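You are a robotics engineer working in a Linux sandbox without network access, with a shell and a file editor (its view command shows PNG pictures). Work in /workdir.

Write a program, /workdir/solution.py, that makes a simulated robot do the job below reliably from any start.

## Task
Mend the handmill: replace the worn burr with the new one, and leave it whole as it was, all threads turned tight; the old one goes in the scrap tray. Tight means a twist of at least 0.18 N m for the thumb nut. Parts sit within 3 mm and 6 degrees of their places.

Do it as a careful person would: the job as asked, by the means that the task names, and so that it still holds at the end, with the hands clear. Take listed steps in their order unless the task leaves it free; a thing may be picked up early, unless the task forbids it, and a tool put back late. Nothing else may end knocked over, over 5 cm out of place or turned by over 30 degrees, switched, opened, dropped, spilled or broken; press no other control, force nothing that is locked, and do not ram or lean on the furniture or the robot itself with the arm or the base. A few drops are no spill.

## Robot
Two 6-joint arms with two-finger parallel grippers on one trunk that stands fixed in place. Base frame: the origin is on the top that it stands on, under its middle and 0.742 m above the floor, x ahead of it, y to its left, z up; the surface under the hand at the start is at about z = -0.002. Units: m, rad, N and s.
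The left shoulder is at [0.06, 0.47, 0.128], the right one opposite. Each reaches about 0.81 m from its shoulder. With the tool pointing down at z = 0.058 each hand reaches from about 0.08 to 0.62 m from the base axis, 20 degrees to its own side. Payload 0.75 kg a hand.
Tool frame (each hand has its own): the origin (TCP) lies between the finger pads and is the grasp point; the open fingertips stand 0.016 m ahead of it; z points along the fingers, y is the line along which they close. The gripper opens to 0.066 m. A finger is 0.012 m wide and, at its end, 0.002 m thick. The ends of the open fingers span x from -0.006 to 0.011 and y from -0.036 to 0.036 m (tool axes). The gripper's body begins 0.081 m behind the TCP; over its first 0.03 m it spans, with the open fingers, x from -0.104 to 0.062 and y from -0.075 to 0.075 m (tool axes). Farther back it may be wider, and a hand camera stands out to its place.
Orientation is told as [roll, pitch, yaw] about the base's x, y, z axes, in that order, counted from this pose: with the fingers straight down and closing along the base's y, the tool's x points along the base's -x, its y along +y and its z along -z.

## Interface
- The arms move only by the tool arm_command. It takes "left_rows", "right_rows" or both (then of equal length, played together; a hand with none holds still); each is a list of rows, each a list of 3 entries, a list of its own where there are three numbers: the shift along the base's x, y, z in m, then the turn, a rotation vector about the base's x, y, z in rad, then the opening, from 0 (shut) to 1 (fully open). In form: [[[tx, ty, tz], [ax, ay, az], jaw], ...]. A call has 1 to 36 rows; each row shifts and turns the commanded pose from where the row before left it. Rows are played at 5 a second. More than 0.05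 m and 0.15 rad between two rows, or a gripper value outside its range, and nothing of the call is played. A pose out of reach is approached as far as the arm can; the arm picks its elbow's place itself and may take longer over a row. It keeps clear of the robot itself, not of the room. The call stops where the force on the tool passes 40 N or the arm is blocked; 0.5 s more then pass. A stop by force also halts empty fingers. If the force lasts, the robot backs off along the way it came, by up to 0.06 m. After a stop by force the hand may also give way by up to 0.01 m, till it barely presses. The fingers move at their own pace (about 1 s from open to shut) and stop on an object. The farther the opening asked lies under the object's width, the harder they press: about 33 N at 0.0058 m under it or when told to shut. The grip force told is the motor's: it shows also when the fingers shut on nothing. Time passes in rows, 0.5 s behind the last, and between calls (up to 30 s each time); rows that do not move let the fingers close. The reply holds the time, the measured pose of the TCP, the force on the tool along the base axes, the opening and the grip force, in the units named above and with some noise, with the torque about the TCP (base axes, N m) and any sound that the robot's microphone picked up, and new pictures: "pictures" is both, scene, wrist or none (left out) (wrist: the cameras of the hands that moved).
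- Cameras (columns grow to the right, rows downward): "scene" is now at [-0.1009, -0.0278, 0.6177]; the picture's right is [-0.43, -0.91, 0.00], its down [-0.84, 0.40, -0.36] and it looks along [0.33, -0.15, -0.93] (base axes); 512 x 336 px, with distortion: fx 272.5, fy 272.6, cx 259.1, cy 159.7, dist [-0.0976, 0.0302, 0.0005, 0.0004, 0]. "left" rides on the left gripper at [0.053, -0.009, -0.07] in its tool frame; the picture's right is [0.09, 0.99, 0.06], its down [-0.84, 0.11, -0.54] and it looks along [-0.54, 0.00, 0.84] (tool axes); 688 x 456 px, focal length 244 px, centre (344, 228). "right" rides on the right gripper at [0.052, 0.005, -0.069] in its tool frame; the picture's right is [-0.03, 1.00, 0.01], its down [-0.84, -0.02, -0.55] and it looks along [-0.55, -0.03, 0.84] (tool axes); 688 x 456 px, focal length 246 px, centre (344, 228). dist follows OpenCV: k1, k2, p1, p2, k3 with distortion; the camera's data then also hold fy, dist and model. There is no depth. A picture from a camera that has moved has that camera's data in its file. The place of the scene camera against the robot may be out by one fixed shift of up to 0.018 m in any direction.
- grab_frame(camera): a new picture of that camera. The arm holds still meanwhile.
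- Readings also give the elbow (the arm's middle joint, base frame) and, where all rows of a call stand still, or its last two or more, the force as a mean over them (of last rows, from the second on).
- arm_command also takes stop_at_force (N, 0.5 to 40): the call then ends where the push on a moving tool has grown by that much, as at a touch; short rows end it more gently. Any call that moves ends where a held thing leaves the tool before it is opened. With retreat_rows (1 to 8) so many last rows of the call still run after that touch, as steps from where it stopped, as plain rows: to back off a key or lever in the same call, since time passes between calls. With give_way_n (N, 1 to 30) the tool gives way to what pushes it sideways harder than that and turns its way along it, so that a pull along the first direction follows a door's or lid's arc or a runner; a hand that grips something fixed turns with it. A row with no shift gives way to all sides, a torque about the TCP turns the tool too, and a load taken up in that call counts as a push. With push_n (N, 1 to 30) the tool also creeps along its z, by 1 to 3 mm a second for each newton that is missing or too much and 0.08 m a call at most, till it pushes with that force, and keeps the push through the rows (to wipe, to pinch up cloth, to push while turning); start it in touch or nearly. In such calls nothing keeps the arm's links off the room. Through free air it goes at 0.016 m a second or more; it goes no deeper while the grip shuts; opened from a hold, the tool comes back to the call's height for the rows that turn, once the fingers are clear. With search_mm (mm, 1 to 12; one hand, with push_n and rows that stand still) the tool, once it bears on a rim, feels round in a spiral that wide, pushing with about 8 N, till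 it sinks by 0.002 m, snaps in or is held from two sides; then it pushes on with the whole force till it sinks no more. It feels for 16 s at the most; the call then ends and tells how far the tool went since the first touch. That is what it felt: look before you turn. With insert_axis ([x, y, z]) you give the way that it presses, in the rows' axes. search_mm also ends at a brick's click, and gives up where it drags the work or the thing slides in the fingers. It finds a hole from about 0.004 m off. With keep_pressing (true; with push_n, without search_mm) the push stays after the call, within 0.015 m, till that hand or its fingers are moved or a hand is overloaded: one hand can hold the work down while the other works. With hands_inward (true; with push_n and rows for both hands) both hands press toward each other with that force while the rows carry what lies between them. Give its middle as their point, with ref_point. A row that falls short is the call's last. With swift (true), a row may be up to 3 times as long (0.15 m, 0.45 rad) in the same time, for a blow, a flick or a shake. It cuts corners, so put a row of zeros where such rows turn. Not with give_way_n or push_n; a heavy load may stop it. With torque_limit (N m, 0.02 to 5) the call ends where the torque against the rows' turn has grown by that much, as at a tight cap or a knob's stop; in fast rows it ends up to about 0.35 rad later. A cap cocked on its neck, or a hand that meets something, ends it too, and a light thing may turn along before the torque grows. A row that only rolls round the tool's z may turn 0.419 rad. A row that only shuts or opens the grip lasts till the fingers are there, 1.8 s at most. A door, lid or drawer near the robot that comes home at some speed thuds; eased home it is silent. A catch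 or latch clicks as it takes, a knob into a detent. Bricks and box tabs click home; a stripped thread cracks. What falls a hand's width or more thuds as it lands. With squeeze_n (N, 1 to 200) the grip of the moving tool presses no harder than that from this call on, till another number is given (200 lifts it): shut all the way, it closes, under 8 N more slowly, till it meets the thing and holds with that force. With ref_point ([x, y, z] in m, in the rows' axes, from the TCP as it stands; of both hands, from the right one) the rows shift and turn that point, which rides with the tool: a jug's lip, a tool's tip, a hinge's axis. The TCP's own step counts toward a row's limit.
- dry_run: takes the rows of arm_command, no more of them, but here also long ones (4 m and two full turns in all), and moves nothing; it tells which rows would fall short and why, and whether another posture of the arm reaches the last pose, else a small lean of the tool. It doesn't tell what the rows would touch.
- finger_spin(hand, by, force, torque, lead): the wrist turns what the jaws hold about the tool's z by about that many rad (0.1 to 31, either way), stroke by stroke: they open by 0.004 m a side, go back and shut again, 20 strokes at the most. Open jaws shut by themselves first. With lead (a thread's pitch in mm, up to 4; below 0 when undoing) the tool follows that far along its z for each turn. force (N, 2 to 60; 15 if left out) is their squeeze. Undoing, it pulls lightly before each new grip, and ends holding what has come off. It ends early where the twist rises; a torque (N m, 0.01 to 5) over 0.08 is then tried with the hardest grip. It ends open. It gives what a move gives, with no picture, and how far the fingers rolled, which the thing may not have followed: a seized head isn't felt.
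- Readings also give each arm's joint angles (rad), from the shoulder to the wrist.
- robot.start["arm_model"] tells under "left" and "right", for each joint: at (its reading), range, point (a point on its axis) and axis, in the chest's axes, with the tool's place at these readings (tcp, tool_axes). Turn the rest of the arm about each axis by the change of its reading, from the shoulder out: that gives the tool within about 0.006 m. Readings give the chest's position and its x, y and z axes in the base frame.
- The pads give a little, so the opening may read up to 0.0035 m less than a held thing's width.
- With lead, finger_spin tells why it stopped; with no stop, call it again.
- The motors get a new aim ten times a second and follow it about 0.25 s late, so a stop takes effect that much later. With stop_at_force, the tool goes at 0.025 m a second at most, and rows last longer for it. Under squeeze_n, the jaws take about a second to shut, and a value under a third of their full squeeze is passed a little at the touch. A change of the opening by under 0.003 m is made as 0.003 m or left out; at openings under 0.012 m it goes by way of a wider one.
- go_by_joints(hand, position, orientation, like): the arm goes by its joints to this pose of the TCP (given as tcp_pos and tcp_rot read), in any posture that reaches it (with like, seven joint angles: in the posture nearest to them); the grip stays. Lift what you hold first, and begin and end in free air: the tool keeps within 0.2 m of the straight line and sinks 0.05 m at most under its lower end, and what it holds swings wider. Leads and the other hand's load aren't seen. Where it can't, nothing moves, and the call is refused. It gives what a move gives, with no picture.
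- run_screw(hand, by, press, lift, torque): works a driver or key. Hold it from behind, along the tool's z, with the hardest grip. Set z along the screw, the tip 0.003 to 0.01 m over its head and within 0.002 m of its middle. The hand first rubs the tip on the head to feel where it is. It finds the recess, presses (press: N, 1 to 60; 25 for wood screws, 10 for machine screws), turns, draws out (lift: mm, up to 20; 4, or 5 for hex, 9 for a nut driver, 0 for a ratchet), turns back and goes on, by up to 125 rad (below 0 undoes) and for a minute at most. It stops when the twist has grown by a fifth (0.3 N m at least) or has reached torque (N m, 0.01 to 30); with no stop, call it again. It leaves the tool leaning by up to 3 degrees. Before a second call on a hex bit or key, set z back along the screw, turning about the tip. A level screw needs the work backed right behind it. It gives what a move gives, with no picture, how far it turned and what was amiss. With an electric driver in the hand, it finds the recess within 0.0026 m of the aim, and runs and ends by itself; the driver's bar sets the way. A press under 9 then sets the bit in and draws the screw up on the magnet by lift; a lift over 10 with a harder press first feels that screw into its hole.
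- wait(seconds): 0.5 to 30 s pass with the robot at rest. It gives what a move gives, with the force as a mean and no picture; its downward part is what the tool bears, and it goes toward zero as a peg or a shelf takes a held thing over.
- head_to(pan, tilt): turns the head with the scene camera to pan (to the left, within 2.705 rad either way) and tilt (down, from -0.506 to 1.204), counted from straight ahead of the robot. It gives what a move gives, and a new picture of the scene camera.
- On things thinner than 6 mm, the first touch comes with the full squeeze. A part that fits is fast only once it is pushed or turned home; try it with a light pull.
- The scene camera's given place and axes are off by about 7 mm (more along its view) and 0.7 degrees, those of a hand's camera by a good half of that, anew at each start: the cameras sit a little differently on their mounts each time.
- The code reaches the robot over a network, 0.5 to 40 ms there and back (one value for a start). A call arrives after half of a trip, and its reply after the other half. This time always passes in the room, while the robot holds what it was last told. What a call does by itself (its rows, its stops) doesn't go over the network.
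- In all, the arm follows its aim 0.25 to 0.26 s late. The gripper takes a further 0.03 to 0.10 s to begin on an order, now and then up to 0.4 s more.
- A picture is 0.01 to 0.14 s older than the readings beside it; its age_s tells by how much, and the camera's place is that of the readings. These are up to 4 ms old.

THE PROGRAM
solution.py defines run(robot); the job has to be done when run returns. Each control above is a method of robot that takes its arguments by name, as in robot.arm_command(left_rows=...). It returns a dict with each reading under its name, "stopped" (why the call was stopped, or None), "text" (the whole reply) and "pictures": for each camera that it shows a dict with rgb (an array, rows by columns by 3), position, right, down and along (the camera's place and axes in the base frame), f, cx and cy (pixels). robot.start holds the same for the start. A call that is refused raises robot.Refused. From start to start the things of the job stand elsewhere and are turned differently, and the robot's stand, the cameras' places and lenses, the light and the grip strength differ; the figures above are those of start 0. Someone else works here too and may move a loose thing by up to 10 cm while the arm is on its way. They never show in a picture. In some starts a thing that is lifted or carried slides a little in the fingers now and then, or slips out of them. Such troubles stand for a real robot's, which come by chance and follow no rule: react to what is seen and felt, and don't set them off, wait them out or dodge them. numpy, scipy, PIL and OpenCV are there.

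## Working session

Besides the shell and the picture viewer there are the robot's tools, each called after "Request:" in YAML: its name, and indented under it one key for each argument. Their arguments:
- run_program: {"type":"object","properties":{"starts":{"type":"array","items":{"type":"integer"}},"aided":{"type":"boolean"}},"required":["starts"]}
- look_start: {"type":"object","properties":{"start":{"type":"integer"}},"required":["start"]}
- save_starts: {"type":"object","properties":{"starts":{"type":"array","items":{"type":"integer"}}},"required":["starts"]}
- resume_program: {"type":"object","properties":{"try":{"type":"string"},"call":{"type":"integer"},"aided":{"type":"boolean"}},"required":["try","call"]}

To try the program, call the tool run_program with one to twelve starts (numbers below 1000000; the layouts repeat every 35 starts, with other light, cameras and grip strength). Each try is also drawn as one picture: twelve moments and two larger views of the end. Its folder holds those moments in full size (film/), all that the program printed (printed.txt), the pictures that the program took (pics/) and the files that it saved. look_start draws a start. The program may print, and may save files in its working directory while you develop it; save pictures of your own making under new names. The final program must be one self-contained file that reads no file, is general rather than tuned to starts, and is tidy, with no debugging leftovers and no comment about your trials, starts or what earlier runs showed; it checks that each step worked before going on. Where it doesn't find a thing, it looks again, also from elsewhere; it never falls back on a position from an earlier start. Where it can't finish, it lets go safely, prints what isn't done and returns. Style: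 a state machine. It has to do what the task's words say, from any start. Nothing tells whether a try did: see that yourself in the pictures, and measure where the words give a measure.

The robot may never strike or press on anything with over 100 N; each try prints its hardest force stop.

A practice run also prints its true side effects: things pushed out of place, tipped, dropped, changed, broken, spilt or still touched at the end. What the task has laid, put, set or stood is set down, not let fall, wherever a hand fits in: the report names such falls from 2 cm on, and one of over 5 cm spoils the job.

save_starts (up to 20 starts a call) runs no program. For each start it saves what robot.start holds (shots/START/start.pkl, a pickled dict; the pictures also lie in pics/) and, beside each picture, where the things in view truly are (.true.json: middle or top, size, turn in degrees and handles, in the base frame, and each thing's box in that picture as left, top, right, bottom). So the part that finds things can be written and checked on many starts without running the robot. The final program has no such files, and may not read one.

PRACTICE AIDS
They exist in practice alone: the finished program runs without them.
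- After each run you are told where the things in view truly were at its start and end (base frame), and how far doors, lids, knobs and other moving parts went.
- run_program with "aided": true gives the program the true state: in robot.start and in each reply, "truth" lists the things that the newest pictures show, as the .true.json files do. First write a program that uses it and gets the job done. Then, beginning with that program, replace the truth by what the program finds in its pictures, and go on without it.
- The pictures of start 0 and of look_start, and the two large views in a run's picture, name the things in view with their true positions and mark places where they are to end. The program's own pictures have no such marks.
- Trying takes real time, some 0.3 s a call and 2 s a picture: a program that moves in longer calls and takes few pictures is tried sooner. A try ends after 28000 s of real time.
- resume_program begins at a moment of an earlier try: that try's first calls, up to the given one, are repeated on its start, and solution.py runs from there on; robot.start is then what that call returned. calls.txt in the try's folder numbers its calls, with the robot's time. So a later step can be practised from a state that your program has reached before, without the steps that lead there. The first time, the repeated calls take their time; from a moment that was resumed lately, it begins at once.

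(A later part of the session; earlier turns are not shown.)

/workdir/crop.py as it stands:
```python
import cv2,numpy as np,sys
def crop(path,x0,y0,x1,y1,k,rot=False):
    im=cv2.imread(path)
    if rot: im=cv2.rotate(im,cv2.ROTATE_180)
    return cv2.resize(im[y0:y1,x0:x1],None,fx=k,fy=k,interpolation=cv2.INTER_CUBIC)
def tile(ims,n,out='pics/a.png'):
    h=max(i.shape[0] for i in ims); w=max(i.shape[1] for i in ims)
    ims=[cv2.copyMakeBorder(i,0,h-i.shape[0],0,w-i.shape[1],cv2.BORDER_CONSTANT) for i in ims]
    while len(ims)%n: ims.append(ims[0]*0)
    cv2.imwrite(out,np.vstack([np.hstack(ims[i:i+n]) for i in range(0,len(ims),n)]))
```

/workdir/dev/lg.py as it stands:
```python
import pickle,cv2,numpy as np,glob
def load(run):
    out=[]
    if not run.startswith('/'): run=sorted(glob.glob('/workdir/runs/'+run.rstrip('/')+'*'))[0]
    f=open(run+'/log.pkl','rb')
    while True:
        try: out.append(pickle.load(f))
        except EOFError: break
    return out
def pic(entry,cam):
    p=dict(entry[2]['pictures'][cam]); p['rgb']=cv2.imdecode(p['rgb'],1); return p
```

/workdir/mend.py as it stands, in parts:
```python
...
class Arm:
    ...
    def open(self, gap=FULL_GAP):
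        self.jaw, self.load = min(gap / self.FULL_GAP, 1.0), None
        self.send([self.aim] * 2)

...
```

Request:
run_program:
  starts: [722,723,724,725,726,727,728,729,730,731,732,733]

```text
start 722: the program ran to its end; ended at 1302 s after 670 calls; force stops 0; side effects: none; picture: runs/047_start722/film.png
truly, at the start (base frame, m): new burr middle [0.282, -0.25, 0.002], turned 72.0 degrees; runner with its shaft middle [0.196, 0.054, 0.132], turned -85.0 degrees; brass hopper middle [0.196, 0.054, 0.112], turned -85.0 degrees; crank middle [0.2, 0.013, 0.187], turned -85.0 degrees; thumb nut middle [0.196, 0.054, 0.184], turned -85.0 degrees; scrap tray top [0.333, -0.092, -0.001], turned 80.0 degrees; leaflet middle [0.462, 0.378, 0.131], turned -85.0 degrees; scrap tray middle [0.333, -0.092, 0.006], turned 80.0 degrees; sealed herb jar middle [0.599, -0.109, 0.069], turned -113.0 degrees
truly, at the end (base frame, m): runner with its shaft middle [0.196, 0.055, 0.132], turned -84.0 degrees; brass hopper middle [0.196, 0.055, 0.112], turned -86.0 degrees; crank middle [0.2, 0.014, 0.186], turned -85.0 degrees; thumb nut middle [0.196, 0.054, 0.184], turned 111.0 degrees; worn burr middle [0.329, -0.093, 0.006], turned 45.0 degrees; scrap tray top [0.333, -0.092, -0.001], turned 80.0 degrees; leaflet middle [0.462, 0.378, 0.131], turned -85.0 degrees
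Trouble: the crank slipped out of the fingers.
Trouble: the hopper is not where it was.
Trouble: the crank slipped out of the fingers.
Trouble: the crank is not where it was.
Trouble: the crank slipped out of the fingers.
The thumb nut took a twist of 0.32 N m.
The handmill is mended.

start 723: the program ran to its end; ended at 988 s after 535 calls; force stops 0; side effects: none; picture: runs/047_start723/film.png
truly, at the start (base frame, m): new burr middle [0.161, -0.077, 0.003], turned 115.0 degrees; runner with its shaft middle [0.154, 0.065, 0.128], turned -96.0 degrees; brass hopper middle [0.154, 0.065, 0.108], turned -96.0 degrees; crank middle [0.149, 0.024, 0.178], turned -96.0 degrees; thumb nut middle [0.154, 0.065, 0.18], turned 22.0 degrees; scrap tray top [0.105, -0.28, 0.001], turned 98.0 degrees; leaflet middle [0.464, 0.226, 0.123], turned -88.0 degrees; sealed herb jar middle [0.483, -0.2, 0.067], turned -138.0 degrees; sealed herb jar middle [0.474, -0.315, 0.067], turned -74.0 degrees; scrap tray middle [0.105, -0.28, 0.007], turned 98.0 degrees; sealed herb jar middle [0.431, -0.425, 0.067], turned -99.0 degrees
truly, at the end (base frame, m): runner with its shaft middle [0.154, 0.064, 0.128], turned -97.0 degrees; brass hopper middle [0.153, 0.064, 0.108], turned -96.0 degrees; crank middle [0.148, 0.025, 0.18], turned -99.0 degrees; thumb nut middle [0.154, 0.065, 0.178], turned 89.0 degrees; worn burr middle [0.107, -0.282, 0.007], turned 15.0 degrees; scrap tray top [0.105, -0.28, 0.001], turned 98.0 degrees; sealed herb jar middle [0.431, -0.425, 0.067], turned -99.0 degrees; leaflet middle [0.464, 0.226, 0.123], turned -88.0 degrees; scrap tray middle [0.105, -0.28, 0.007], turned 98.0 degrees; sealed herb jar middle [0.474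, -0.315, 0.067], turned -74.0 degrees; sealed herb jar middle [0.483, -0.2, 0.067], turned -138.0 degrees
Trouble: the new burr is not where it was.
The thumb nut took a twist of 0.32 N m.
The handmill is mended.

start 724: the program ran to its end; ended at 932 s after 506 calls; force stops 0; side effects: none; picture: runs/047_start724/film.png
truly, at the start (base frame, m): new burr middle [0.215, -0.184, 0.002], turned -81.0 degrees; runner with its shaft middle [0.154, 0.042, 0.137], turned -90.0 degrees; brass hopper middle [0.154, 0.042, 0.116], turned -90.0 degrees; crank middle [0.154, -0.002, 0.193], turned -90.0 degrees; thumb nut middle [0.154, 0.042, 0.192], turned 51.0 degrees; scrap tray top [0.046, -0.295, -0.001], turned -95.0 degrees; leaflet middle [0.351, 0.347, 0.121], turned -69.0 degrees; sealed herb jar middle [0.498, -0.183, 0.065], turned -152.0 degrees; sealed herb jar middle [0.491, -0.321, 0.065], turned -89.0 degrees; scrap tray middle [0.046, -0.295, 0.006], turned -95.0 degrees; sealed herb jar middle [0.504, -0.471, 0.065], turned -52.0 degrees
truly, at the end (base frame, m): runner with its shaft middle [0.154, 0.042, 0.137], turned -90.0 degrees; brass hopper middle [0.155, 0.04, 0.116], turned -90.0 degrees; crank middle [0.153, -0.001, 0.194], turned -92.0 degrees; thumb nut middle [0.154, 0.042, 0.192], turned 116.0 degrees; worn burr middle [0.048, -0.291, 0.006], turned 151.0 degrees; scrap tray top [0.046, -0.295, -0.001], turned -95.0 degrees; leaflet middle [0.351, 0.347, 0.121], turned -69.0 degrees; scrap tray middle [0.046, -0.295, 0.006], turned -95.0 degrees; sealed herb jar middle [0.491, -0.321, 0.065], turned -89.0 degrees; sealed herb jar middle [0.504, -0.471, 0.065], turned -52.0 degrees
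The thumb nut took a twist of 0.32 N m.
The handmill is mended.

start 725: the program ran to its end; ended at 958 s after 529 calls; force stops 0; side effects: none; picture: runs/047_start725/film.png
truly, at the start (base frame, m): new burr middle [0.118, -0.17, 0.0], turned 84.0 degrees; runner with its shaft middle [0.154, 0.054, 0.122], turned -95.0 degrees; brass hopper middle [0.154, 0.054, 0.103], turned -95.0 degrees; crank middle [0.151, 0.014, 0.173], turned -95.0 degrees; thumb nut middle [0.154, 0.054, 0.173], turned 56.0 degrees; scrap tray top [0.21, -0.354, -0.002], turned 76.0 degrees; leaflet middle [0.374, 0.325, 0.121], turned -110.0 degrees; sealed herb jar middle [0.471, -0.189, 0.063], turned -135.0 degrees; scrap tray middle [0.21, -0.354, 0.004], turned 76.0 degrees; sealed herb jar middle [0.501, -0.347, 0.063], turned -90.0 degrees
truly, at the end (base frame, m): runner with its shaft middle [0.154, 0.054, 0.122], turned -94.0 degrees; brass hopper middle [0.154, 0.052, 0.103], turned -96.0 degrees; crank middle [0.151, 0.015, 0.174], turned -94.0 degrees; thumb nut middle [0.154, 0.054, 0.172], turned -146.0 degrees; worn burr middle [0.209, -0.356, 0.004], turned -44.0 degrees; scrap tray top [0.21, -0.353, -0.002], turned 76.0 degrees; leaflet middle [0.374, 0.325, 0.121], turned -110.0 degrees; scrap tray middle [0.21, -0.353, 0.004], turned 76.0 degrees; sealed herb jar middle [0.46, -0.455, 0.063], turned -90.0 degrees; sealed herb jar middle [0.501, -0.347, 0.063], turned -90.0 degrees; sealed herb jar middle [0.471, -0.189, 0.063], turned -135.0 degrees
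The thumb nut took a twist of 0.34 N m.
The handmill is mended.

start 726: the program ran to its end; ended at 922 s after 504 calls; force stops 0; side effects: none; picture: runs/047_start726/film.png
truly, at the start (base frame, m): new burr middle [0.153, -0.072, 0.006], turned 84.0 degrees; runner with its shaft middle [0.157, 0.058, 0.128], turned -92.0 degrees; brass hopper middle [0.157, 0.058, 0.109], turned -92.0 degrees; crank middle [0.156, 0.017, 0.177], turned -92.0 degrees; thumb nut middle [0.157, 0.058, 0.18], turned -149.0 degrees; scrap tray top [0.215, -0.344, 0.004], turned -119.0 degrees; leaflet middle [0.408, 0.367, 0.136], turned -77.0 degrees; sealed herb jar middle [0.54, -0.163, 0.072], turned -63.0 degrees; sealed herb jar middle [0.522, -0.283, 0.072], turned -83.0 degrees; scrap tray middle [0.215, -0.344, 0.01], turned -119.0 degrees; sealed herb jar middle [0.493, -0.41, 0.072], turned -66.0 degrees
truly, at the end (base frame, m): runner with its shaft middle [0.158, 0.058, 0.128], turned -92.0 degrees; brass hopper middle [0.156, 0.057, 0.109], turned -92.0 degrees; crank middle [0.156, 0.019, 0.18], turned -93.0 degrees; thumb nut middle [0.157, 0.058, 0.178], turned 105.0 degrees; worn burr middle [0.215, -0.346, 0.01], turned -15.0 degrees; scrap tray top [0.215, -0.344, 0.004], turned -119.0 degrees; leaflet middle [0.408, 0.367, 0.136], turned -77.0 degrees; scrap tray middle [0.215, -0.344, 0.01], turned -119.0 degrees; sealed herb jar middle [0.493, -0.41, 0.072], turned -66.0 degrees; sealed herb jar middle [0.522, -0.283, 0.072], turned -83.0 degrees
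The thumb nut took a twist of 0.32 N m.
The handmill is mended.

start 727: the program ran to its end; ended at 930 s after 501 calls; force stops 0; side effects: none; picture: runs/047_start727/film.png
truly, at the start (base frame, m): new burr middle [0.224, -0.129, 0.002], turned 10.0 degrees; runner with its shaft middle [0.188, 0.061, 0.129], turned -84.0 degrees; brass hopper middle [0.188, 0.061, 0.109], turned -84.0 degrees; crank middle [0.193, 0.019, 0.179], turned -84.0 degrees; thumb nut middle [0.188, 0.061, 0.182], turned -178.0 degrees; scrap tray top [0.121, -0.283, 0.0], turned -74.0 degrees; leaflet middle [0.475, 0.335, 0.132], turned -85.0 degrees; scrap tray middle [0.121, -0.283, 0.007], turned -74.0 degrees; sealed herb jar middle [0.584, -0.105, 0.068], turned -80.0 degrees
truly, at the end (base frame, m): runner with its shaft middle [0.188, 0.061, 0.129], turned -83.0 degrees; brass hopper middle [0.188, 0.059, 0.109], turned -85.0 degrees; crank middle [0.192, 0.021, 0.182], turned -84.0 degrees; thumb nut middle [0.188, 0.061, 0.18], turned -58.0 degrees; worn burr middle [0.119, -0.285, 0.006], turned 31.0 degrees; scrap tray top [0.121, -0.283, 0.0], turned -74.0 degrees; leaflet middle [0.475, 0.335, 0.132], turned -85.0 degrees; scrap tray middle [0.121, -0.283, 0.007], turned -74.0 degrees
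The thumb nut took a twist of 0.33 N m.
The handmill is mended.

start 728: the program ran to its end; ended at 1097 s after 614 calls; force stops 0; side effects: none; picture: runs/047_start728/film.png
truly, at the start (base frame, m): new burr middle [-0.003, -0.319, 0.006], turned 125.0 degrees; runner with its shaft middle [0.127, 0.067, 0.14], turned -94.0 degrees; brass hopper middle [0.127, 0.067, 0.119], turned -94.0 degrees; crank middle [0.123, 0.024, 0.198], turned -94.0 degrees; thumb nut middle [0.127, 0.067, 0.195], turned -94.0 degrees; scrap tray top [0.186, -0.096, 0.003], turned 177.0 degrees; sealed herb jar middle [0.417, -0.481, 0.075], turned -113.0 degrees; leaflet middle [0.358, 0.31, 0.141], turned -99.0 degrees; sealed herb jar middle [0.431, -0.324, 0.075], turned -67.0 degrees; sealed herb jar middle [0.465, -0.196, 0.075], turned -105.0 degrees; sealed herb jar middle [0.665, -0.428, 0.075], turned 87.0 degrees
truly, at the end (base frame, m): runner with its shaft middle [0.127, 0.067, 0.14], turned -94.0 degrees; brass hopper middle [0.127, 0.065, 0.119], turned -95.0 degrees; crank middle [0.123, 0.025, 0.197], turned -95.0 degrees; thumb nut middle [0.127, 0.067, 0.195], turned 76.0 degrees; worn burr middle [0.184, -0.092, 0.01], turned -105.0 degrees; scrap tray top [0.186, -0.096, 0.003], turned 177.0 degrees; leaflet middle [0.358, 0.31, 0.141], turned -99.0 degrees; sealed herb jar middle [0.431, -0.324, 0.075], turned -67.0 degrees; sealed herb jar middle [0.417, -0.481, 0.075], turned -113.0 degrees; sealed herb jar middle [0.465, -0.196, 0.075], turned -105.0 degrees
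Trouble: the thumb nut slipped out of the fingers.
The thumb nut took a twist of 0.32 N m.
The handmill is mended.

start 729: the program ran to its end; ended at 992 s after 534 calls; force stops 0; side effects: none; picture: runs/047_start729/film.png
truly, at the start (base frame, m): new burr middle [0.365, -0.06, 0.0], turned -128.0 degrees; runner with its shaft middle [0.173, 0.051, 0.127], turned -85.0 degrees; brass hopper middle [0.173, 0.051, 0.107], turned -85.0 degrees; crank middle [0.177, 0.009, 0.177], turned -85.0 degrees; thumb nut middle [0.173, 0.051, 0.181], turned -86.0 degrees; scrap tray top [0.245, -0.353, -0.002], turned -58.0 degrees; leaflet middle [0.404, 0.323, 0.129], turned -83.0 degrees; scrap tray middle [0.245, -0.353, 0.005], turned -58.0 degrees; sealed herb jar middle [0.557, -0.138, 0.066], turned -62.0 degrees; sealed herb jar middle [0.567, -0.3, 0.066], turned -59.0 degrees
truly, at the end (base frame, m): runner with its shaft middle [0.173, 0.051, 0.127], turned -84.0 degrees; brass hopper middle [0.173, 0.049, 0.107], turned -86.0 degrees; crank middle [0.176, 0.01, 0.18], turned -86.0 degrees; thumb nut middle [0.173, 0.051, 0.178], turned -11.0 degrees; worn burr middle [0.248, -0.352, 0.004], turned 60.0 degrees; scrap tray top [0.245, -0.353, -0.002], turned -58.0 degrees; leaflet middle [0.404, 0.323, 0.129], turned -83.0 degrees; scrap tray middle [0.245, -0.353, 0.005], turned -58.0 degrees
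Trouble: the new burr is not where it was.
The thumb nut took a twist of 0.33 N m.
The handmill is mended.

start 730: the program ran to its end; ended at 1036 s after 563 calls; force stops 0; side effects: none; picture: runs/047_start730/film.png
truly, at the start (base frame, m): new burr middle [0.352, -0.332, 0.002], turned -47.0 degrees; runner with its shaft middle [0.197, 0.021, 0.123], turned -95.0 degrees; brass hopper middle [0.197, 0.021, 0.104], turned -95.0 degrees; crank middle [0.194, -0.018, 0.174], turned -95.0 degrees; thumb nut middle [0.197, 0.021, 0.172], turned -95.0 degrees; scrap tray top [0.024, -0.301, 0.0], turned -83.0 degrees; sealed herb jar middle [0.49, -0.383, 0.068], turned -135.0 degrees; sealed herb jar middle [0.543, -0.24, 0.068], turned -49.0 degrees; sealed herb jar middle [0.503, -0.511, 0.068], turned -101.0 degrees; leaflet middle [0.513, 0.22, 0.121], turned -97.0 degrees; scrap tray middle [0.024, -0.301, 0.007], turned -83.0 degrees
truly, at the end (base frame, m): runner with its shaft middle [0.197, 0.02, 0.123], turned -93.0 degrees; brass hopper middle [0.197, 0.02, 0.104], turned -96.0 degrees; crank middle [0.194, -0.018, 0.174], turned -95.0 degrees; thumb nut middle [0.197, 0.021, 0.172], turned 99.0 degrees; worn burr middle [0.025, -0.295, 0.006], turned 150.0 degrees; scrap tray top [0.024, -0.301, 0.0], turned -83.0 degrees; sealed herb jar middle [0.49, -0.383, 0.068], turned -135.0 degrees; sealed herb jar middle [0.503, -0.511, 0.068], turned -101.0 degrees; scrap tray middle [0.024, -0.301, 0.007], turned -83.0 degrees; leaflet middle [0.513, 0.22, 0.121], turned -97.0 degrees
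Trouble: the crank is not where it was.
The thumb nut took a twist of 0.32 N m.
The handmill is mended.

start 731: the program ran to its end; ended at 928 s after 504 calls; force stops 0; side effects: none; picture: runs/047_start731/film.png
truly, at the start (base frame, m): new burr middle [0.211, -0.099, -0.003], turned -126.0 degrees; runner with its shaft middle [0.175, 0.076, 0.117], turned -95.0 degrees; brass hopper middle [0.175, 0.076, 0.099], turned -95.0 degrees; crank middle [0.172, 0.038, 0.168], turned -95.0 degrees; thumb nut middle [0.175, 0.076, 0.166], turned -95.0 degrees; scrap tray top [0.206, -0.319, -0.005], turned 135.0 degrees; sealed herb jar middle [0.487, -0.206, 0.067], turned -96.0 degrees; leaflet middle [0.433, 0.334, 0.122], turned -85.0 degrees; sealed herb jar middle [0.521, -0.326, 0.067], turned -90.0 degrees; scrap tray middle [0.206, -0.319, 0.002], turned 135.0 degrees; sealed herb jar middle [0.455, -0.457, 0.067], turned -74.0 degrees
truly, at the end (base frame, m): runner with its shaft middle [0.175, 0.077, 0.117], turned -96.0 degrees; brass hopper middle [0.175, 0.075, 0.099], turned -96.0 degrees; crank middle [0.171, 0.039, 0.168], turned -97.0 degrees; thumb nut middle [0.175, 0.076, 0.166], turned 175.0 degrees; worn burr middle [0.209, -0.317, 0.001], turned 1.0 degrees; scrap tray top [0.206, -0.319, -0.005], turned 135.0 degrees; leaflet middle [0.433, 0.334, 0.122], turned -85.0 degrees; scrap tray middle [0.206, -0.319, 0.002], turned 135.0 degrees; sealed herb jar middle [0.455, -0.457, 0.067], turned -74.0 degrees; sealed herb jar middle [0.521, -0.326, 0.067], turned -90.0 degrees; sealed herb jar middle [0.487, -0.206, 0.067], turned -96.0 degrees
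The thumb nut took a twist of 0.38 N m.
The handmill is mended.

start 732: the program ran to its end; ended at 392 s after 212 calls; force stops 0; side effects: quern nut on the floor; picture: runs/047_start732/film.png
truly, at the start (base frame, m): new burr middle [0.225, -0.12, 0.005], turned 163.0 degrees; runner with its shaft middle [0.145, 0.074, 0.137], turned -92.0 degrees; brass hopper middle [0.145, 0.074, 0.116], turned -92.0 degrees; crank middle [0.143, 0.03, 0.189], turned -92.0 degrees; thumb nut middle [0.145, 0.074, 0.192], turned 177.0 degrees; scrap tray top [0.015, -0.265, 0.003], turned -80.0 degrees; sealed herb jar middle [0.45, -0.196, 0.074], turned -61.0 degrees; sealed herb jar middle [0.483, -0.312, 0.074], turned -70.0 degrees; leaflet middle [0.407, 0.374, 0.142], turned -91.0 degrees; sealed herb jar middle [0.511, -0.453, 0.074], turned -14.0 degrees
truly, at the end (base frame, m): new burr middle [0.225, -0.12, 0.005], turned 163.0 degrees; runner with its shaft middle [0.145, 0.074, 0.137], turned -92.0 degrees; brass hopper middle [0.145, 0.074, 0.116], turned -92.0 degrees; crank middle [0.143, 0.03, 0.188], turned -92.0 degrees; thumb nut middle [0.545, -1.141, -0.726], turned -11.0 degrees; scrap tray top [0.015, -0.265, 0.003], turned -80.0 degrees; leaflet middle [0.407, 0.374, 0.142], turned -91.0 degrees; sealed herb jar middle [0.483, -0.312, 0.074], turned -70.0 degrees; sealed herb jar middle [0.45, -0.196, 0.074], turned -61.0 degrees; sealed herb jar middle [0.511, -0.453, 0.074], turned -14.0 degrees; scrap tray middle [0.015, -0.265, 0.009], turned -80.0 degrees
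Trouble: the fingers missed the thumb nut.
Trouble: the fingers missed the thumb nut.
Trouble: the fingers missed the thumb nut.
Trouble: the fingers missed the thumb nut.
Trouble: the fingers missed the thumb nut.
Trouble: the fingers missed the thumb nut.
Trouble: the fingers missed the thumb nut.
Trouble: the fingers missed the thumb nut.
Trouble: the fingers missed the thumb nut.
Not done: putting the thumb nut on the table; it is on the mill.
Not done: putting the crank on the table; it is on the mill.
Not done: putting the hopper on the table; it is on the mill.
Not done: putting the runner on the table; it is on the mill.
Not done: putting the worn burr in the scrap tray; it is on the mill.
Not done: putting the new burr on the mill; it is on the table.
Not done: putting the runner on the mill; it is on the mill.
Not done: putting the hopper on the mill; it is on the mill.
Not done: putting the crank on the mill; it is on the mill.
Not done: putting the thumb nut on the mill; it is on the mill.

start 733: the program ran to its end; ended at 880 s after 486 calls; force stops 0; side effects: none; picture: runs/047_start733/film.png
truly, at the start (base frame, m): new burr middle [0.222, -0.186, 0.006], turned 136.0 degrees; runner with its shaft middle [0.151, 0.06, 0.133], turned -91.0 degrees; brass hopper middle [0.151, 0.06, 0.113], turned -91.0 degrees; crank middle [0.15, 0.019, 0.186], turned -91.0 degrees; thumb nut middle [0.151, 0.06, 0.185], turned 62.0 degrees; scrap tray top [0.085, -0.206, 0.003], turned -82.0 degrees; sealed herb jar middle [0.506, -0.437, 0.077], turned -75.0 degrees; sealed herb jar middle [0.475, -0.315, 0.077], turned -90.0 degrees; leaflet middle [0.469, 0.29, 0.132], turned -89.0 degrees; sealed herb jar middle [0.486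, -0.194, 0.077], turned -124.0 degrees
truly, at the end (base frame, m): runner with its shaft middle [0.151, 0.06, 0.133], turned -89.0 degrees; brass hopper middle [0.151, 0.059, 0.113], turned -92.0 degrees; crank middle [0.15, 0.019, 0.187], turned -91.0 degrees; thumb nut middle [0.151, 0.06, 0.185], turned -50.0 degrees; worn burr middle [0.083, -0.207, 0.01], turned 29.0 degrees; scrap tray top [0.085, -0.206, 0.003], turned -82.0 degrees; leaflet middle [0.469, 0.29, 0.132], turned -89.0 degrees; sealed herb jar middle [0.475, -0.315, 0.077], turned -90.0 degrees; sealed herb jar middle [0.506, -0.437, 0.077], turned -75.0 degrees; scrap tray middle [0.085, -0.206, 0.01], turned -82.0 degrees; sealed herb jar middle [0.486, -0.194, 0.077], turned -124.0 degrees
The thumb nut took a twist of 0.38 N m.
The handmill is mended.
```

```bash
cd /workdir; ls runs/047_start732 runs/047_start732/pics runs/047_start732/film; awk '{printf "%s:%s:%s ", $1,$2,substr($4,1,1)}' runs/047_start732/calls.txt
```

```text
runs/047_start732:
calls.txt
film
film.png
pics
printed.txt
solution.py

runs/047_start732/film:
00_0s.png
01_19s.png
02_46s.png
03_66s.png
04_103s.png
05_114s.png
06_147s.png
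07_176s.png
08_223s.png
09_269s.png
10_335s.png
11_392s.png

runs/047_start732/pics:
000_left.json
000_left.png
000_right.json
000_right.png
000_scene.json
000_scene.png
001_scene.json
001_scene.png
007_left.json
007_left.png
010_left.json
010_left.png
013_left.json
013_left.png
016_left.json
016_left.png
019_left.json
019_left.png
024_right.json
024_right.png
027_right.json
027_right.png
032_right.json
032_right.png
037_right.json
037_right.png
042_right.json
042_right.png
045_scene.json
045_scene.png
046_scene.json
046_scene.png
049_right.json
049_right.png
057_left.json
057_left.png
061_left.json
061_left.png
083_left.json
083_left.png
116_left.json
116_left.png
136_left.json
136_left.png
139_left.json
139_left.png
149_left.json
149_left.png
152_left.json
152_left.png
165_left.json
165_left.png
168_left.json
168_left.png
181_left.json
181_left.png
184_left.json
184_left.png
195_left.json
195_left.png
198_left.json
198_left.png
208_left.json
208_left.png
211_left.json
211_left.png
220_left.json
220_left.png
224_left.json
224_left.png
233_left.json
233_left.png
236_left.json
236_left.png
1:1.5:h 2:11.2:a 3:14.6:a 4:18.8:a 5:18.8:g 6:24.9:a 7:24.9:g 8:32.6:a 9:32.6:g 10:39.3:a 11:39.3:g 12:45.5:a 13:45.5:g 14:53.6:a 15:59.8:a 16:59.8:g 17:65.7:a 18:65.7:g 19:69.9:a 20:72.7:a 21:73.6:a 22:73.6:g 23:77.8:a 24:79.9:a 25:81.6:a 26:81.7:g 27:86.5:a 28:89.3:a 29:90.2:a 30:90.2:g 31:102.9:a 32:103.9:h 33:107.8:h 34:113.7:a 35:113.7:g 36:118.8:a 37:120.5:a 38:128.3:a 39:132.0:a 40:133.0:a 41:133.0:g 42:134.7:a 43:135.8:a 44:135.9:g 45:137.9:a 46:139.0:a 47:146.7:a 48:147.8:a 49:149.0:a 50:149.9:a 51:151.0:a 52:154.3:a 53:155.4:a 54:156.4:a 55:157.3:a 56:158.6:a 57:166.3:a 58:167.5:a 59:168.6:a 60:169.5:a 61:170.7:a 62:174.2:a 63:174.2:g 64:175.7:a 65:176.6:a 66:177.7:a 67:185.4:a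 68:186.5:a 69:187.7:a 70:188.6:a 71:189.7:a 72:193.0:a 73:194.0:a 74:195.1:a 75:196.2:a 76:203.9:a 77:205.1:a 78:206.2:a 79:207.1:a 80:208.2:a 81:211.6:a 82:212.7:a 83:213.6:a 84:214.9:a 85:222.7:a 86:223.8:a 87:224.9:a 88:225.8:a 89:227.0:a 90:230.3:a 91:230.3:g 92:231.8:a 93:232.9:a 94:240.6:a 95:241.7:a 96:242.8:a 97:243.8:a 98:244.9:a 99:248.2:a 100:249.1:a 101:250.1:a 102:251.6:a 103:253.1:a 104:254.9:a 105:256.2:a 106:257.1:a 107:258.2:a 108:259.2:a 109:259.2:g 110:261.7:a 111:263.0:a 112:263.0:g 113:264.8:a 114:266.4:a 115:267.7:a 116:269.4:a 117:270.7:a 118:271.7:a 119:272.8:a 120:273.7:a 121:273.7:g 122:276.0:a 123:277.4:a 124:277.4:g 125:279.2:a 126:280.1:a 127:281.0:a 128:281.9:a 129:283.5:a 130:284.8:a 131:286.5:a 132:287.8:a 133:288.7:a 134:289.8:a 135:291.0:a 136:291.0:g 137:293.5:a 138:294.8:a 139:294.8:g 140:296.6:a 141:297.5:a 142:298.5:a 143:299.4:a 144:300.9:a 145:302.4:a 146:304.2:a 147:305.4:a 148:306.4:a 149:307.5:a 150:308.4:a 151:308.4:g 152:310.8:a 153:311.9:a 154:311.9:g 155:313.7:a 156:314.6:a 157:316.1:a 158:317.7:a 159:319.4:a 160:320.6:a 161:321.6:a 162:322.7:a 163:323.6:a 164:323.6:g 165:326.2:a 166:327.3:a 167:327.3:g 168:329.2:a 169:330.8:a 170:332.3:a 171:334.1:a 172:335.4:a 173:336.3:a 174:337.4:a 175:338.3:a 176:338.4:g 177:340.8:a 178:341.9:a 179:341.9:g 180:343.9:a 181:345.4:a 182:346.8:a 183:348.5:a 184:349.8:a 185:350.9:a 186:352.0:a 187:352.9:a 188:352.9:g 189:355.3:a 190:356.4:a 191:356.4:g 192:358.4:a 193:359.9:a 194:361.4:a 195:363.1:a 196:364.5:a 197:365.4:a 198:366.5:a 199:367.4:a 200:367.4:g 201:369.8:a 202:371.1:a 203:371.1:g 204:373.1:a 205:374.1:a 206:375.0:a 207:376.5:a 208:378.0:a 209:379.8:a 210:380.7:a 211:388.5:a 212:392.2:a 
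```

View /workdir/runs/047_start732/film.png

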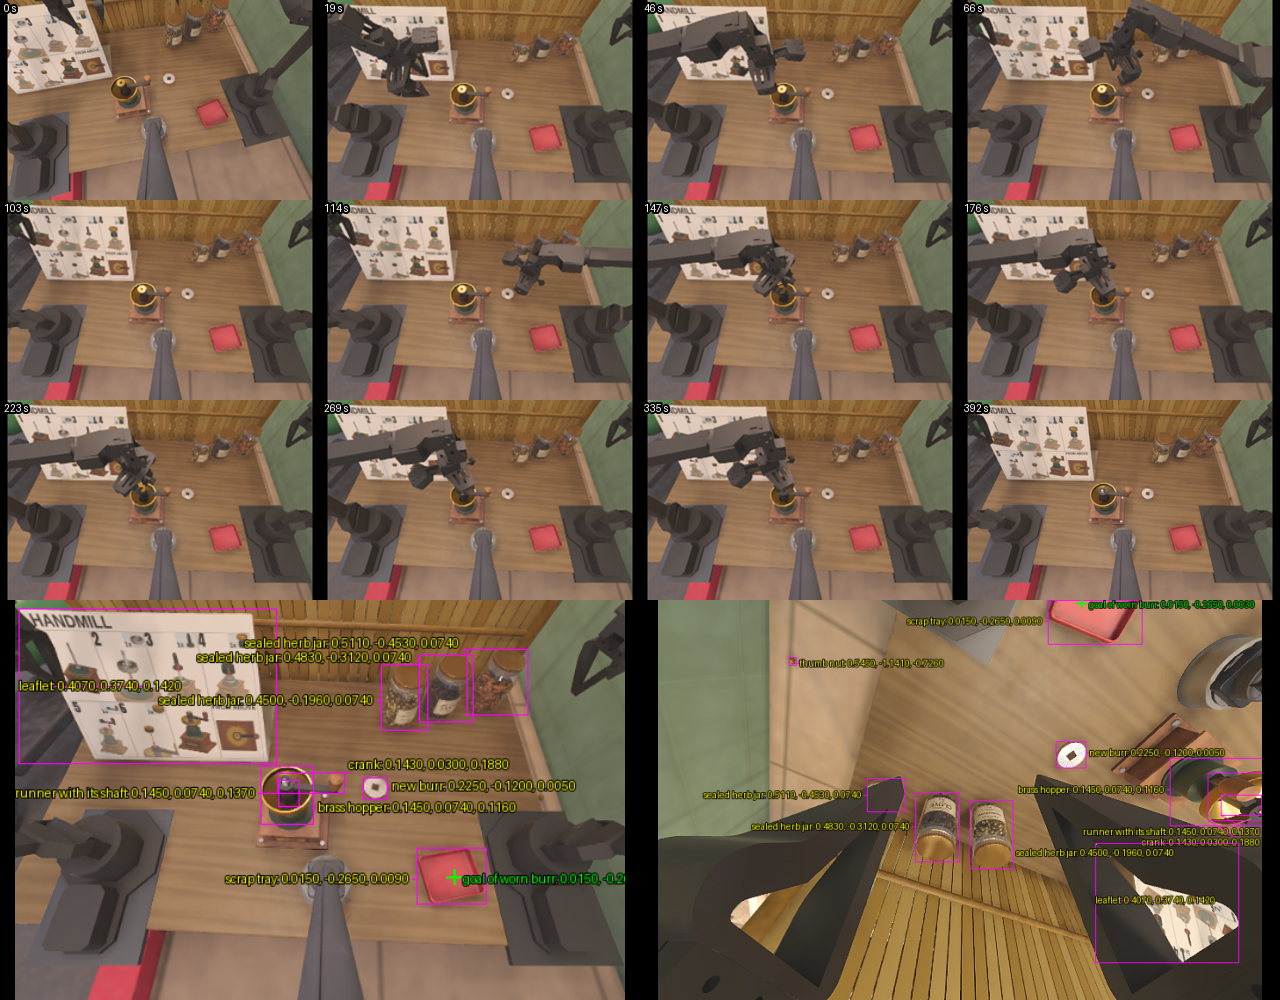

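```bash
cd /workdir; cat dev/base.py | head -40; cat > solution.py <<'E'
def run(robot):
    s=robot.start
    print({k:s[k] for k in s if k.startswith('left_') and 'elbow' not in k})
    r=robot.grab_frame(camera='left')
    print([t for t in r['truth'] if 'nut' in t['name']])
E
python3 - <<'E'
import sys; sys.path.insert(0,'/workdir/dev')
import cv2
from crop import tile
ims=[cv2.resize(cv2.imread(f'/workdir/runs/047_start732/pics/{n}_left.png')[::-1,::-1][130:370,214:474],None,fx=1.6,fy=1.6) for n in ('061','083','116','136','139')]
tile(ims,3,'/workdir/pics/a.png')
E
```

```text
import numpy as np, cv2, pickle, time, os
from scipy.spatial.transform import Rotation as Rot
R0=np.diag([-1.,1,-1])
def rotm(rpy): return Rot.from_euler('xyz',rpy).as_matrix()@R0
def rpy(R): return Rot.from_matrix(R@R0.T).as_euler('xyz')
np.set_printoptions(precision=4,suppress=True,linewidth=160)
class Log:
    def __init__(s,robot):
        s._r=robot; s.start=robot.start; s.Refused=robot.Refused; s.n=0; s.last=robot.start
        s.f=open('log.pkl','wb'); s._put('start',{},robot.start)
    def _put(s,name,kw,r):
        q=dict(r); q['pictures']={c:{k:(cv2.imencode('.png',v)[1] if k=='rgb' else v) for k,v in p.items()} for c,p in (r.get('pictures') or {}).items()}
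        pickle.dump((name,kw,q),s.f); s.f.flush()
    def __getattr__(s,name):
        def call(**kw):
            r=getattr(s._r,name)(**kw); s.n+=1; s._put(name,kw,r)
            if 'left_tcp_pos' in r: s.last=r
            return r
        return call
def pose(r,hand): return np.array(r[hand+'_tcp_pos']),rotm(r[hand+'_tcp_rot'])
def extra(r):
    return [l for l in r['text'].split('\n') if not l.startswith(('left_','right_','chest','head pan','clock','left joints','right joints'))]
class Arm:
    def __init__(s,robot,hand):
        s.r=robot; s.h=hand; s.p,s.R=pose(robot.last,hand); s.jaw=1.0 if robot.last[hand+'_grasp_force']<3 else 0.0
    def sync(s): s.p,s.R=pose(s.r.last,s.h)
    def show(s,r,tag=''):
        p,R=pose(r,s.h)
        print(s.r.n,tag,s.h[0],'p',p,'err',np.round((p-s.p)*1000,1),np.round(np.degrees(Rot.from_matrix(R@s.R.T).as_rotvec()),1),'F',r[s.h+'_ft_force'],r[s.h+'_moment'],'gap',r[s.h+'_finger_gap'],r[s.h+'_grasp_force'],r['stopped'] or '',extra(r) or '')
    def move(s,p=None,R=None,jaw=None,pic=None,step=0.03,hold=0,tag='',**kw):
        p=s.p if p is None else np.array(p,float); R=s.R if R is None else R
        if jaw is not None: s.jaw=jaw
        d=p-s.p; w=Rot.from_matrix(R@s.R.T).as_rotvec()
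        n=min(36-hold,int(max(np.linalg.norm(d)/step,np.linalg.norm(w)/0.12))+1)
        rows=[[list(d/n),list(w/n),s.jaw]]*n+[[[0,0,0],[0,0,0],s.jaw]]*hold
        if pic: kw['pictures']=pic
        r=s.r.arm_command(**{s.h+'_rows':rows},**kw)
        s.p,s.R=p,R
        s.show(r,tag)
        return r
```

View /workdir/pics/a.png

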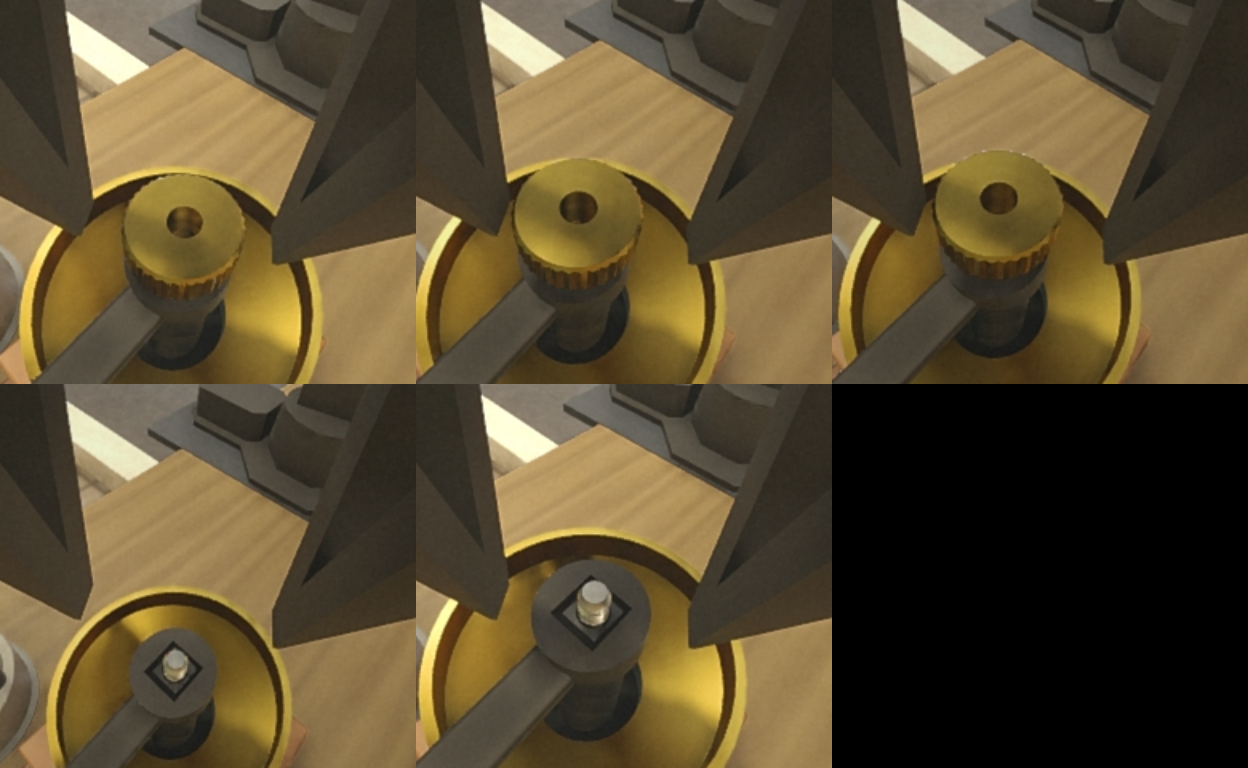

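Request:
resume_program:
  try: "047_start732"
  call: 95
  aided: true

```text
start 732: the program ran to its end; ended at 242 s after 1 calls; force stops 0; side effects: quern nut is still touched; picture: runs/048_start732/film.png
truly, at the start (base frame, m): new burr middle [0.225, -0.12, 0.005], turned 163.0 degrees; runner with its shaft middle [0.145, 0.074, 0.137], turned -92.0 degrees; brass hopper middle [0.145, 0.074, 0.116], turned -92.0 degrees; crank middle [0.143, 0.03, 0.189], turned -92.0 degrees; thumb nut middle [0.145, 0.074, 0.192], turned 177.0 degrees; scrap tray top [0.015, -0.265, 0.003], turned -80.0 degrees; sealed herb jar middle [0.45, -0.196, 0.074], turned -61.0 degrees; sealed herb jar middle [0.483, -0.312, 0.074], turned -70.0 degrees; leaflet middle [0.407, 0.374, 0.142], turned -91.0 degrees; sealed herb jar middle [0.511, -0.453, 0.074], turned -14.0 degrees
truly, at the end (base frame, m): new burr middle [0.225, -0.12, 0.005], turned 163.0 degrees; runner with its shaft middle [0.145, 0.074, 0.137], turned -92.0 degrees; brass hopper middle [0.145, 0.074, 0.116], turned -92.0 degrees; crank middle [0.143, 0.03, 0.189], turned -92.0 degrees; thumb nut middle [0.145, 0.074, 0.199], turned -61.0 degrees; scrap tray top [0.015, -0.265, 0.003], turned -80.0 degrees; sealed herb jar middle [0.483, -0.312, 0.074], turned -70.0 degrees; sealed herb jar middle [0.45, -0.196, 0.074], turned -61.0 degrees; sealed herb jar middle [0.511, -0.453, 0.074], turned -14.0 degrees; leaflet middle [0.407, 0.374, 0.142], turned -91.0 degrees; scrap tray middle [0.015, -0.265, 0.009], turned -80.0 degrees
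{'left_tcp_pos': [0.1525, 0.0772, 0.207], 'left_tcp_rot': [-0.056, -0.028, 1.44], 'left_ft_force': [-0.3, 5.9, -0.2], 'left_moment': [-0.03, -0.07, -0.05], 'left_finger_gap': 0.0294, 'left_grasp_force': 26.7, 'left_joint angles': [1.37, 0.155, 0.0, 1.445, -0.061, 1.55, 2.81]}
[{'name': 'thumb nut', 'centre': [0.145, 0.074, 0.199], 'size': [0.031, 0.031, 0.016], 'yaw': -61.0, 'tilt': 2, 'foot_top_z': [0.189, 0.208]}]
```

Request:
resume_program:
  try: "047_start732"
  call: 96
  aided: true

```text
start 732: the program ran to its end; ended at 243 s after 1 calls; force stops 0; side effects: quern nut is still touched; picture: runs/049_start732/film.png
truly, at the start (base frame, m): new burr middle [0.225, -0.12, 0.005], turned 163.0 degrees; runner with its shaft middle [0.145, 0.074, 0.137], turned -92.0 degrees; brass hopper middle [0.145, 0.074, 0.116], turned -92.0 degrees; crank middle [0.143, 0.03, 0.189], turned -92.0 degrees; thumb nut middle [0.145, 0.074, 0.192], turned 177.0 degrees; scrap tray top [0.015, -0.265, 0.003], turned -80.0 degrees; sealed herb jar middle [0.45, -0.196, 0.074], turned -61.0 degrees; sealed herb jar middle [0.483, -0.312, 0.074], turned -70.0 degrees; leaflet middle [0.407, 0.374, 0.142], turned -91.0 degrees; sealed herb jar middle [0.511, -0.453, 0.074], turned -14.0 degrees
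truly, at the end (base frame, m): new burr middle [0.225, -0.12, 0.005], turned 163.0 degrees; runner with its shaft middle [0.145, 0.074, 0.137], turned -92.0 degrees; brass hopper middle [0.145, 0.074, 0.116], turned -92.0 degrees; crank middle [0.143, 0.03, 0.189], turned -92.0 degrees; thumb nut middle [0.146, 0.073, 0.203], turned -61.0 degrees; scrap tray top [0.015, -0.265, 0.003], turned -80.0 degrees; sealed herb jar middle [0.483, -0.312, 0.074], turned -70.0 degrees; sealed herb jar middle [0.45, -0.196, 0.074], turned -61.0 degrees; sealed herb jar middle [0.511, -0.453, 0.074], turned -14.0 degrees; leaflet middle [0.407, 0.374, 0.142], turned -91.0 degrees; scrap tray middle [0.015, -0.265, 0.009], turned -80.0 degrees
{'left_tcp_pos': [0.1528, 0.0763, 0.211], 'left_tcp_rot': [-0.063, -0.028, 1.443], 'left_ft_force': [0.7, 1.1, -3.7], 'left_moment': [-0.08, 0.01, -0.03], 'left_finger_gap': 0.0294, 'left_grasp_force': 26.7, 'left_joint angles': [1.374, 0.157, 0.0, 1.429, -0.068, 1.56, 2.815]}
[{'name': 'thumb nut', 'centre': [0.146, 0.073, 0.203], 'size': [0.031, 0.031, 0.016], 'yaw': -61.0, 'tilt': 2, 'foot_top_z': [0.194, 0.212]}]
```

Request:
resume_program:
  try: "047_start732"
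  call: 98
  aided: true

```text
start 732: the program ran to its end; ended at 245 s after 1 calls; force stops 0; side effects: quern nut on the floor; the hand isn't clear of quern crank; picture: runs/050_start732/film.png
truly, at the start (base frame, m): new burr middle [0.225, -0.12, 0.005], turned 163.0 degrees; runner with its shaft middle [0.145, 0.074, 0.137], turned -92.0 degrees; brass hopper middle [0.145, 0.074, 0.116], turned -92.0 degrees; crank middle [0.143, 0.03, 0.189], turned -92.0 degrees; thumb nut middle [0.145, 0.074, 0.192], turned 177.0 degrees; scrap tray top [0.015, -0.265, 0.003], turned -80.0 degrees; sealed herb jar middle [0.45, -0.196, 0.074], turned -61.0 degrees; sealed herb jar middle [0.483, -0.312, 0.074], turned -70.0 degrees; leaflet middle [0.407, 0.374, 0.142], turned -91.0 degrees; sealed herb jar middle [0.511, -0.453, 0.074], turned -14.0 degrees
truly, at the end (base frame, m): new burr middle [0.225, -0.12, 0.005], turned 163.0 degrees; runner with its shaft middle [0.145, 0.074, 0.137], turned -92.0 degrees; brass hopper middle [0.145, 0.074, 0.116], turned -92.0 degrees; crank middle [0.143, 0.03, 0.188], turned -92.0 degrees; thumb nut middle [0.23, -0.39, 0.014], turned 104.0 degrees; scrap tray top [0.015, -0.265, 0.003], turned -80.0 degrees; sealed herb jar middle [0.483, -0.312, 0.074], turned -70.0 degrees; sealed herb jar middle [0.45, -0.196, 0.074], turned -61.0 degrees; sealed herb jar middle [0.511, -0.453, 0.074], turned -14.0 degrees; leaflet middle [0.407, 0.374, 0.142], turned -91.0 degrees; scrap tray middle [0.015, -0.265, 0.009], turned -80.0 degrees
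{'left_tcp_pos': [0.1525, 0.0754, 0.2062], 'left_tcp_rot': [-0.065, -0.012, 1.441], 'left_ft_force': [1.3, -5.8, 1.6], 'left_mean force': [0.68, -5.92, 2.15], 'left_moment': [0.05, -0.05, 0.01], 'left_finger_gap': 0.0454, 'left_grasp_force': 0.3, 'left_joint angles': [1.372, 0.15, 0.0, 1.456, -0.065, 1.527, 2.815]}
[{'name': 'thumb nut', 'centre': [0.228, -0.382, 0.014], 'size': [0.031, 0.031, 0.016], 'yaw': -76.0, 'tilt': 90, 'foot_top_z': [-0.004, 0.032]}]
```

```bash
cd /workdir; cat > /tmp/k3.py <<'E'
import sys,re; sys.path.insert(0,'/workdir/dev')
from lg import *
for r in sorted(glob.glob('/workdir/runs/04[025]_*')):
    L=load(r); st=None; U=[];S=[]; prev=''
    for l in open(r+'/trace.txt'):
        w=l.split()
        if w[1].isupper(): st=w[1]
        if w[1]=='push' and prev=='screw' and st in('UNSCREW','START_THREAD'):
            n=int(w[0]); a,b=L[n-1][2],L[n][2]; cmd=sum(row[0][2] for row in L[n][1]['left_rows'])
            (U if st=='UNSCREW' else S).append(f"{(b['left_tcp_pos'][2]-a['left_tcp_pos'][2])*1e3:.1f}/{b['left_ft_force'][2]:.0f}")
        prev=w[1]
    print(r[-3:],*U,'|',*S)
E
python3 /tmp/k3.py
```

```text
101 0.4/-19 0.3/-12 0.9/-22 0.8/-20 1.3/-15 1.0/-21 8.3/-3 | 0.7/-23
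104 0.0/-11 0.0/-16 0.0/-15 0.0/-11 0.0/-8 9.1/-3 | 0.2/-19
107 0.4/-22 0.7/-20 3.1/-20 1.7/-21 1.4/-22 2.8/-20 0.6/-16 1.2/-19 1.7/-21 10.1/-4 | 0.5/-22
110 0.1/-19 0.1/-15 0.1/-16 0.1/-16 0.1/-16 0.1/-15 8.6/-2 | 0.2/-19
114 0.1/-22 0.0/-14 0.1/-18 0.1/-21 0.3/-19 6.6/-3 | 0.4/-22
115 0.2/-20 0.7/-20 0.2/-21 0.1/-21 0.9/-19 0.1/-14 7.8/-3 | 2.6/-20
116 0.2/-20 0.2/-18 0.1/-16 0.2/-20 0.2/-19 0.3/-13 6.9/-3 | 9.5/-3 0.3/-20
117 0.5/-22 1.2/-18 2.1/-20 0.2/-21 1.4/-19 0.2/-18 8.4/-2 | 1.6/-19
118 0.7/-20 0.3/-19 0.4/-20 1.6/-13 8.1/-2 | 4.1/-20
119 0.2/-16 0.3/-14 0.2/-12 0.2/-13 0.3/-10 8.5/-3 | 0.1/-15
120 0.3/-22 1.9/-20 1.8/-16 0.0/-9 0.0/-9 0.2/-19 6.3/-3 | 1.3/-20
121 0.0/-16 0.1/-16 1.0/-19 0.3/-14 0.8/-16 1.0/-22 7.5/-3 | 1.8/-22
122 0.7/-21 0.7/-22 0.1/-21 0.7/-21 0.2/-22 0.7/-21 6.8/-4 | 0.4/-26
123 0.0/-12 0.0/-9 0.1/-20 0.1/-18 5.6/-2 | 0.7/-22
124 0.8/-21 0.4/-21 0.5/-22 0.5/-18 0.4/-20 0.6/-20 1.5/-23 0.2/-21 0.4/-18 1.0/-23 12.4/-3 | 0.3/-22
125 1.3/-17 2.3/-20 0.2/-20 1.7/-20 0.8/-20 9.4/-2 |
126 1.7/-20 1.4/-20 1.8/-19 0.2/-20 9.6/-3 | 2.2/-21
127 0.1/-13 0.2/-13 0.1/-16 0.2/-16 0.1/-13 0.0/-12 6.9/-4 | 0.3/-19
128 1.6/-20 1.7/-20 1.4/-21 1.4/-16 0.6/-19 0.2/-19 7.2/-3 | 2.6/-21
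129 0.1/-13 0.1/-13 0.2/-10 0.2/-9 0.1/-13 9.8/-3 | 0.3/-15
130 1.1/-20 1.8/-20 1.6/-20 0.4/-20 0.3/-14 0.4/-15 9.4/-3 | 2.0/-22
131 0.8/-19 0.2/-21 1.8/-19 0.2/-20 6.3/-3 | 0.4/-23
132 1.1/-16 1.3/-18 0.2/-18 0.3/-18 0.3/-17 6.3/-3 | 1.1/-20
133 0.0/-20 1.5/-18 0.1/-18 0.0/-12 0.1/-18 0.1/-18 -0.1/-14 1.5/-15 0.2/-15 -0.1/-11 0.0/-10 0.0/-14 11.7/-3 | -0.2/-12
134 0.2/-16 0.2/-17 0.1/-14 0.1/-18 0.2/-17 8.2/-3 | 0.3/-21
135 0.1/-16 0.1/-16 0.0/-15 0.1/-9 0.1/-14 0.1/-12 0.1/-12 0.0/-6 10.2/-3 | 0.4/-19
137 0.4/-17 0.3/-16 0.3/-20 0.2/-18 0.2/-19 5.3/-4 | 0.1/-19
138 0.2/-21 0.3/-19 0.3/-19 0.2/-13 0.2/-16 8.7/-2 | 0.4/-21
```

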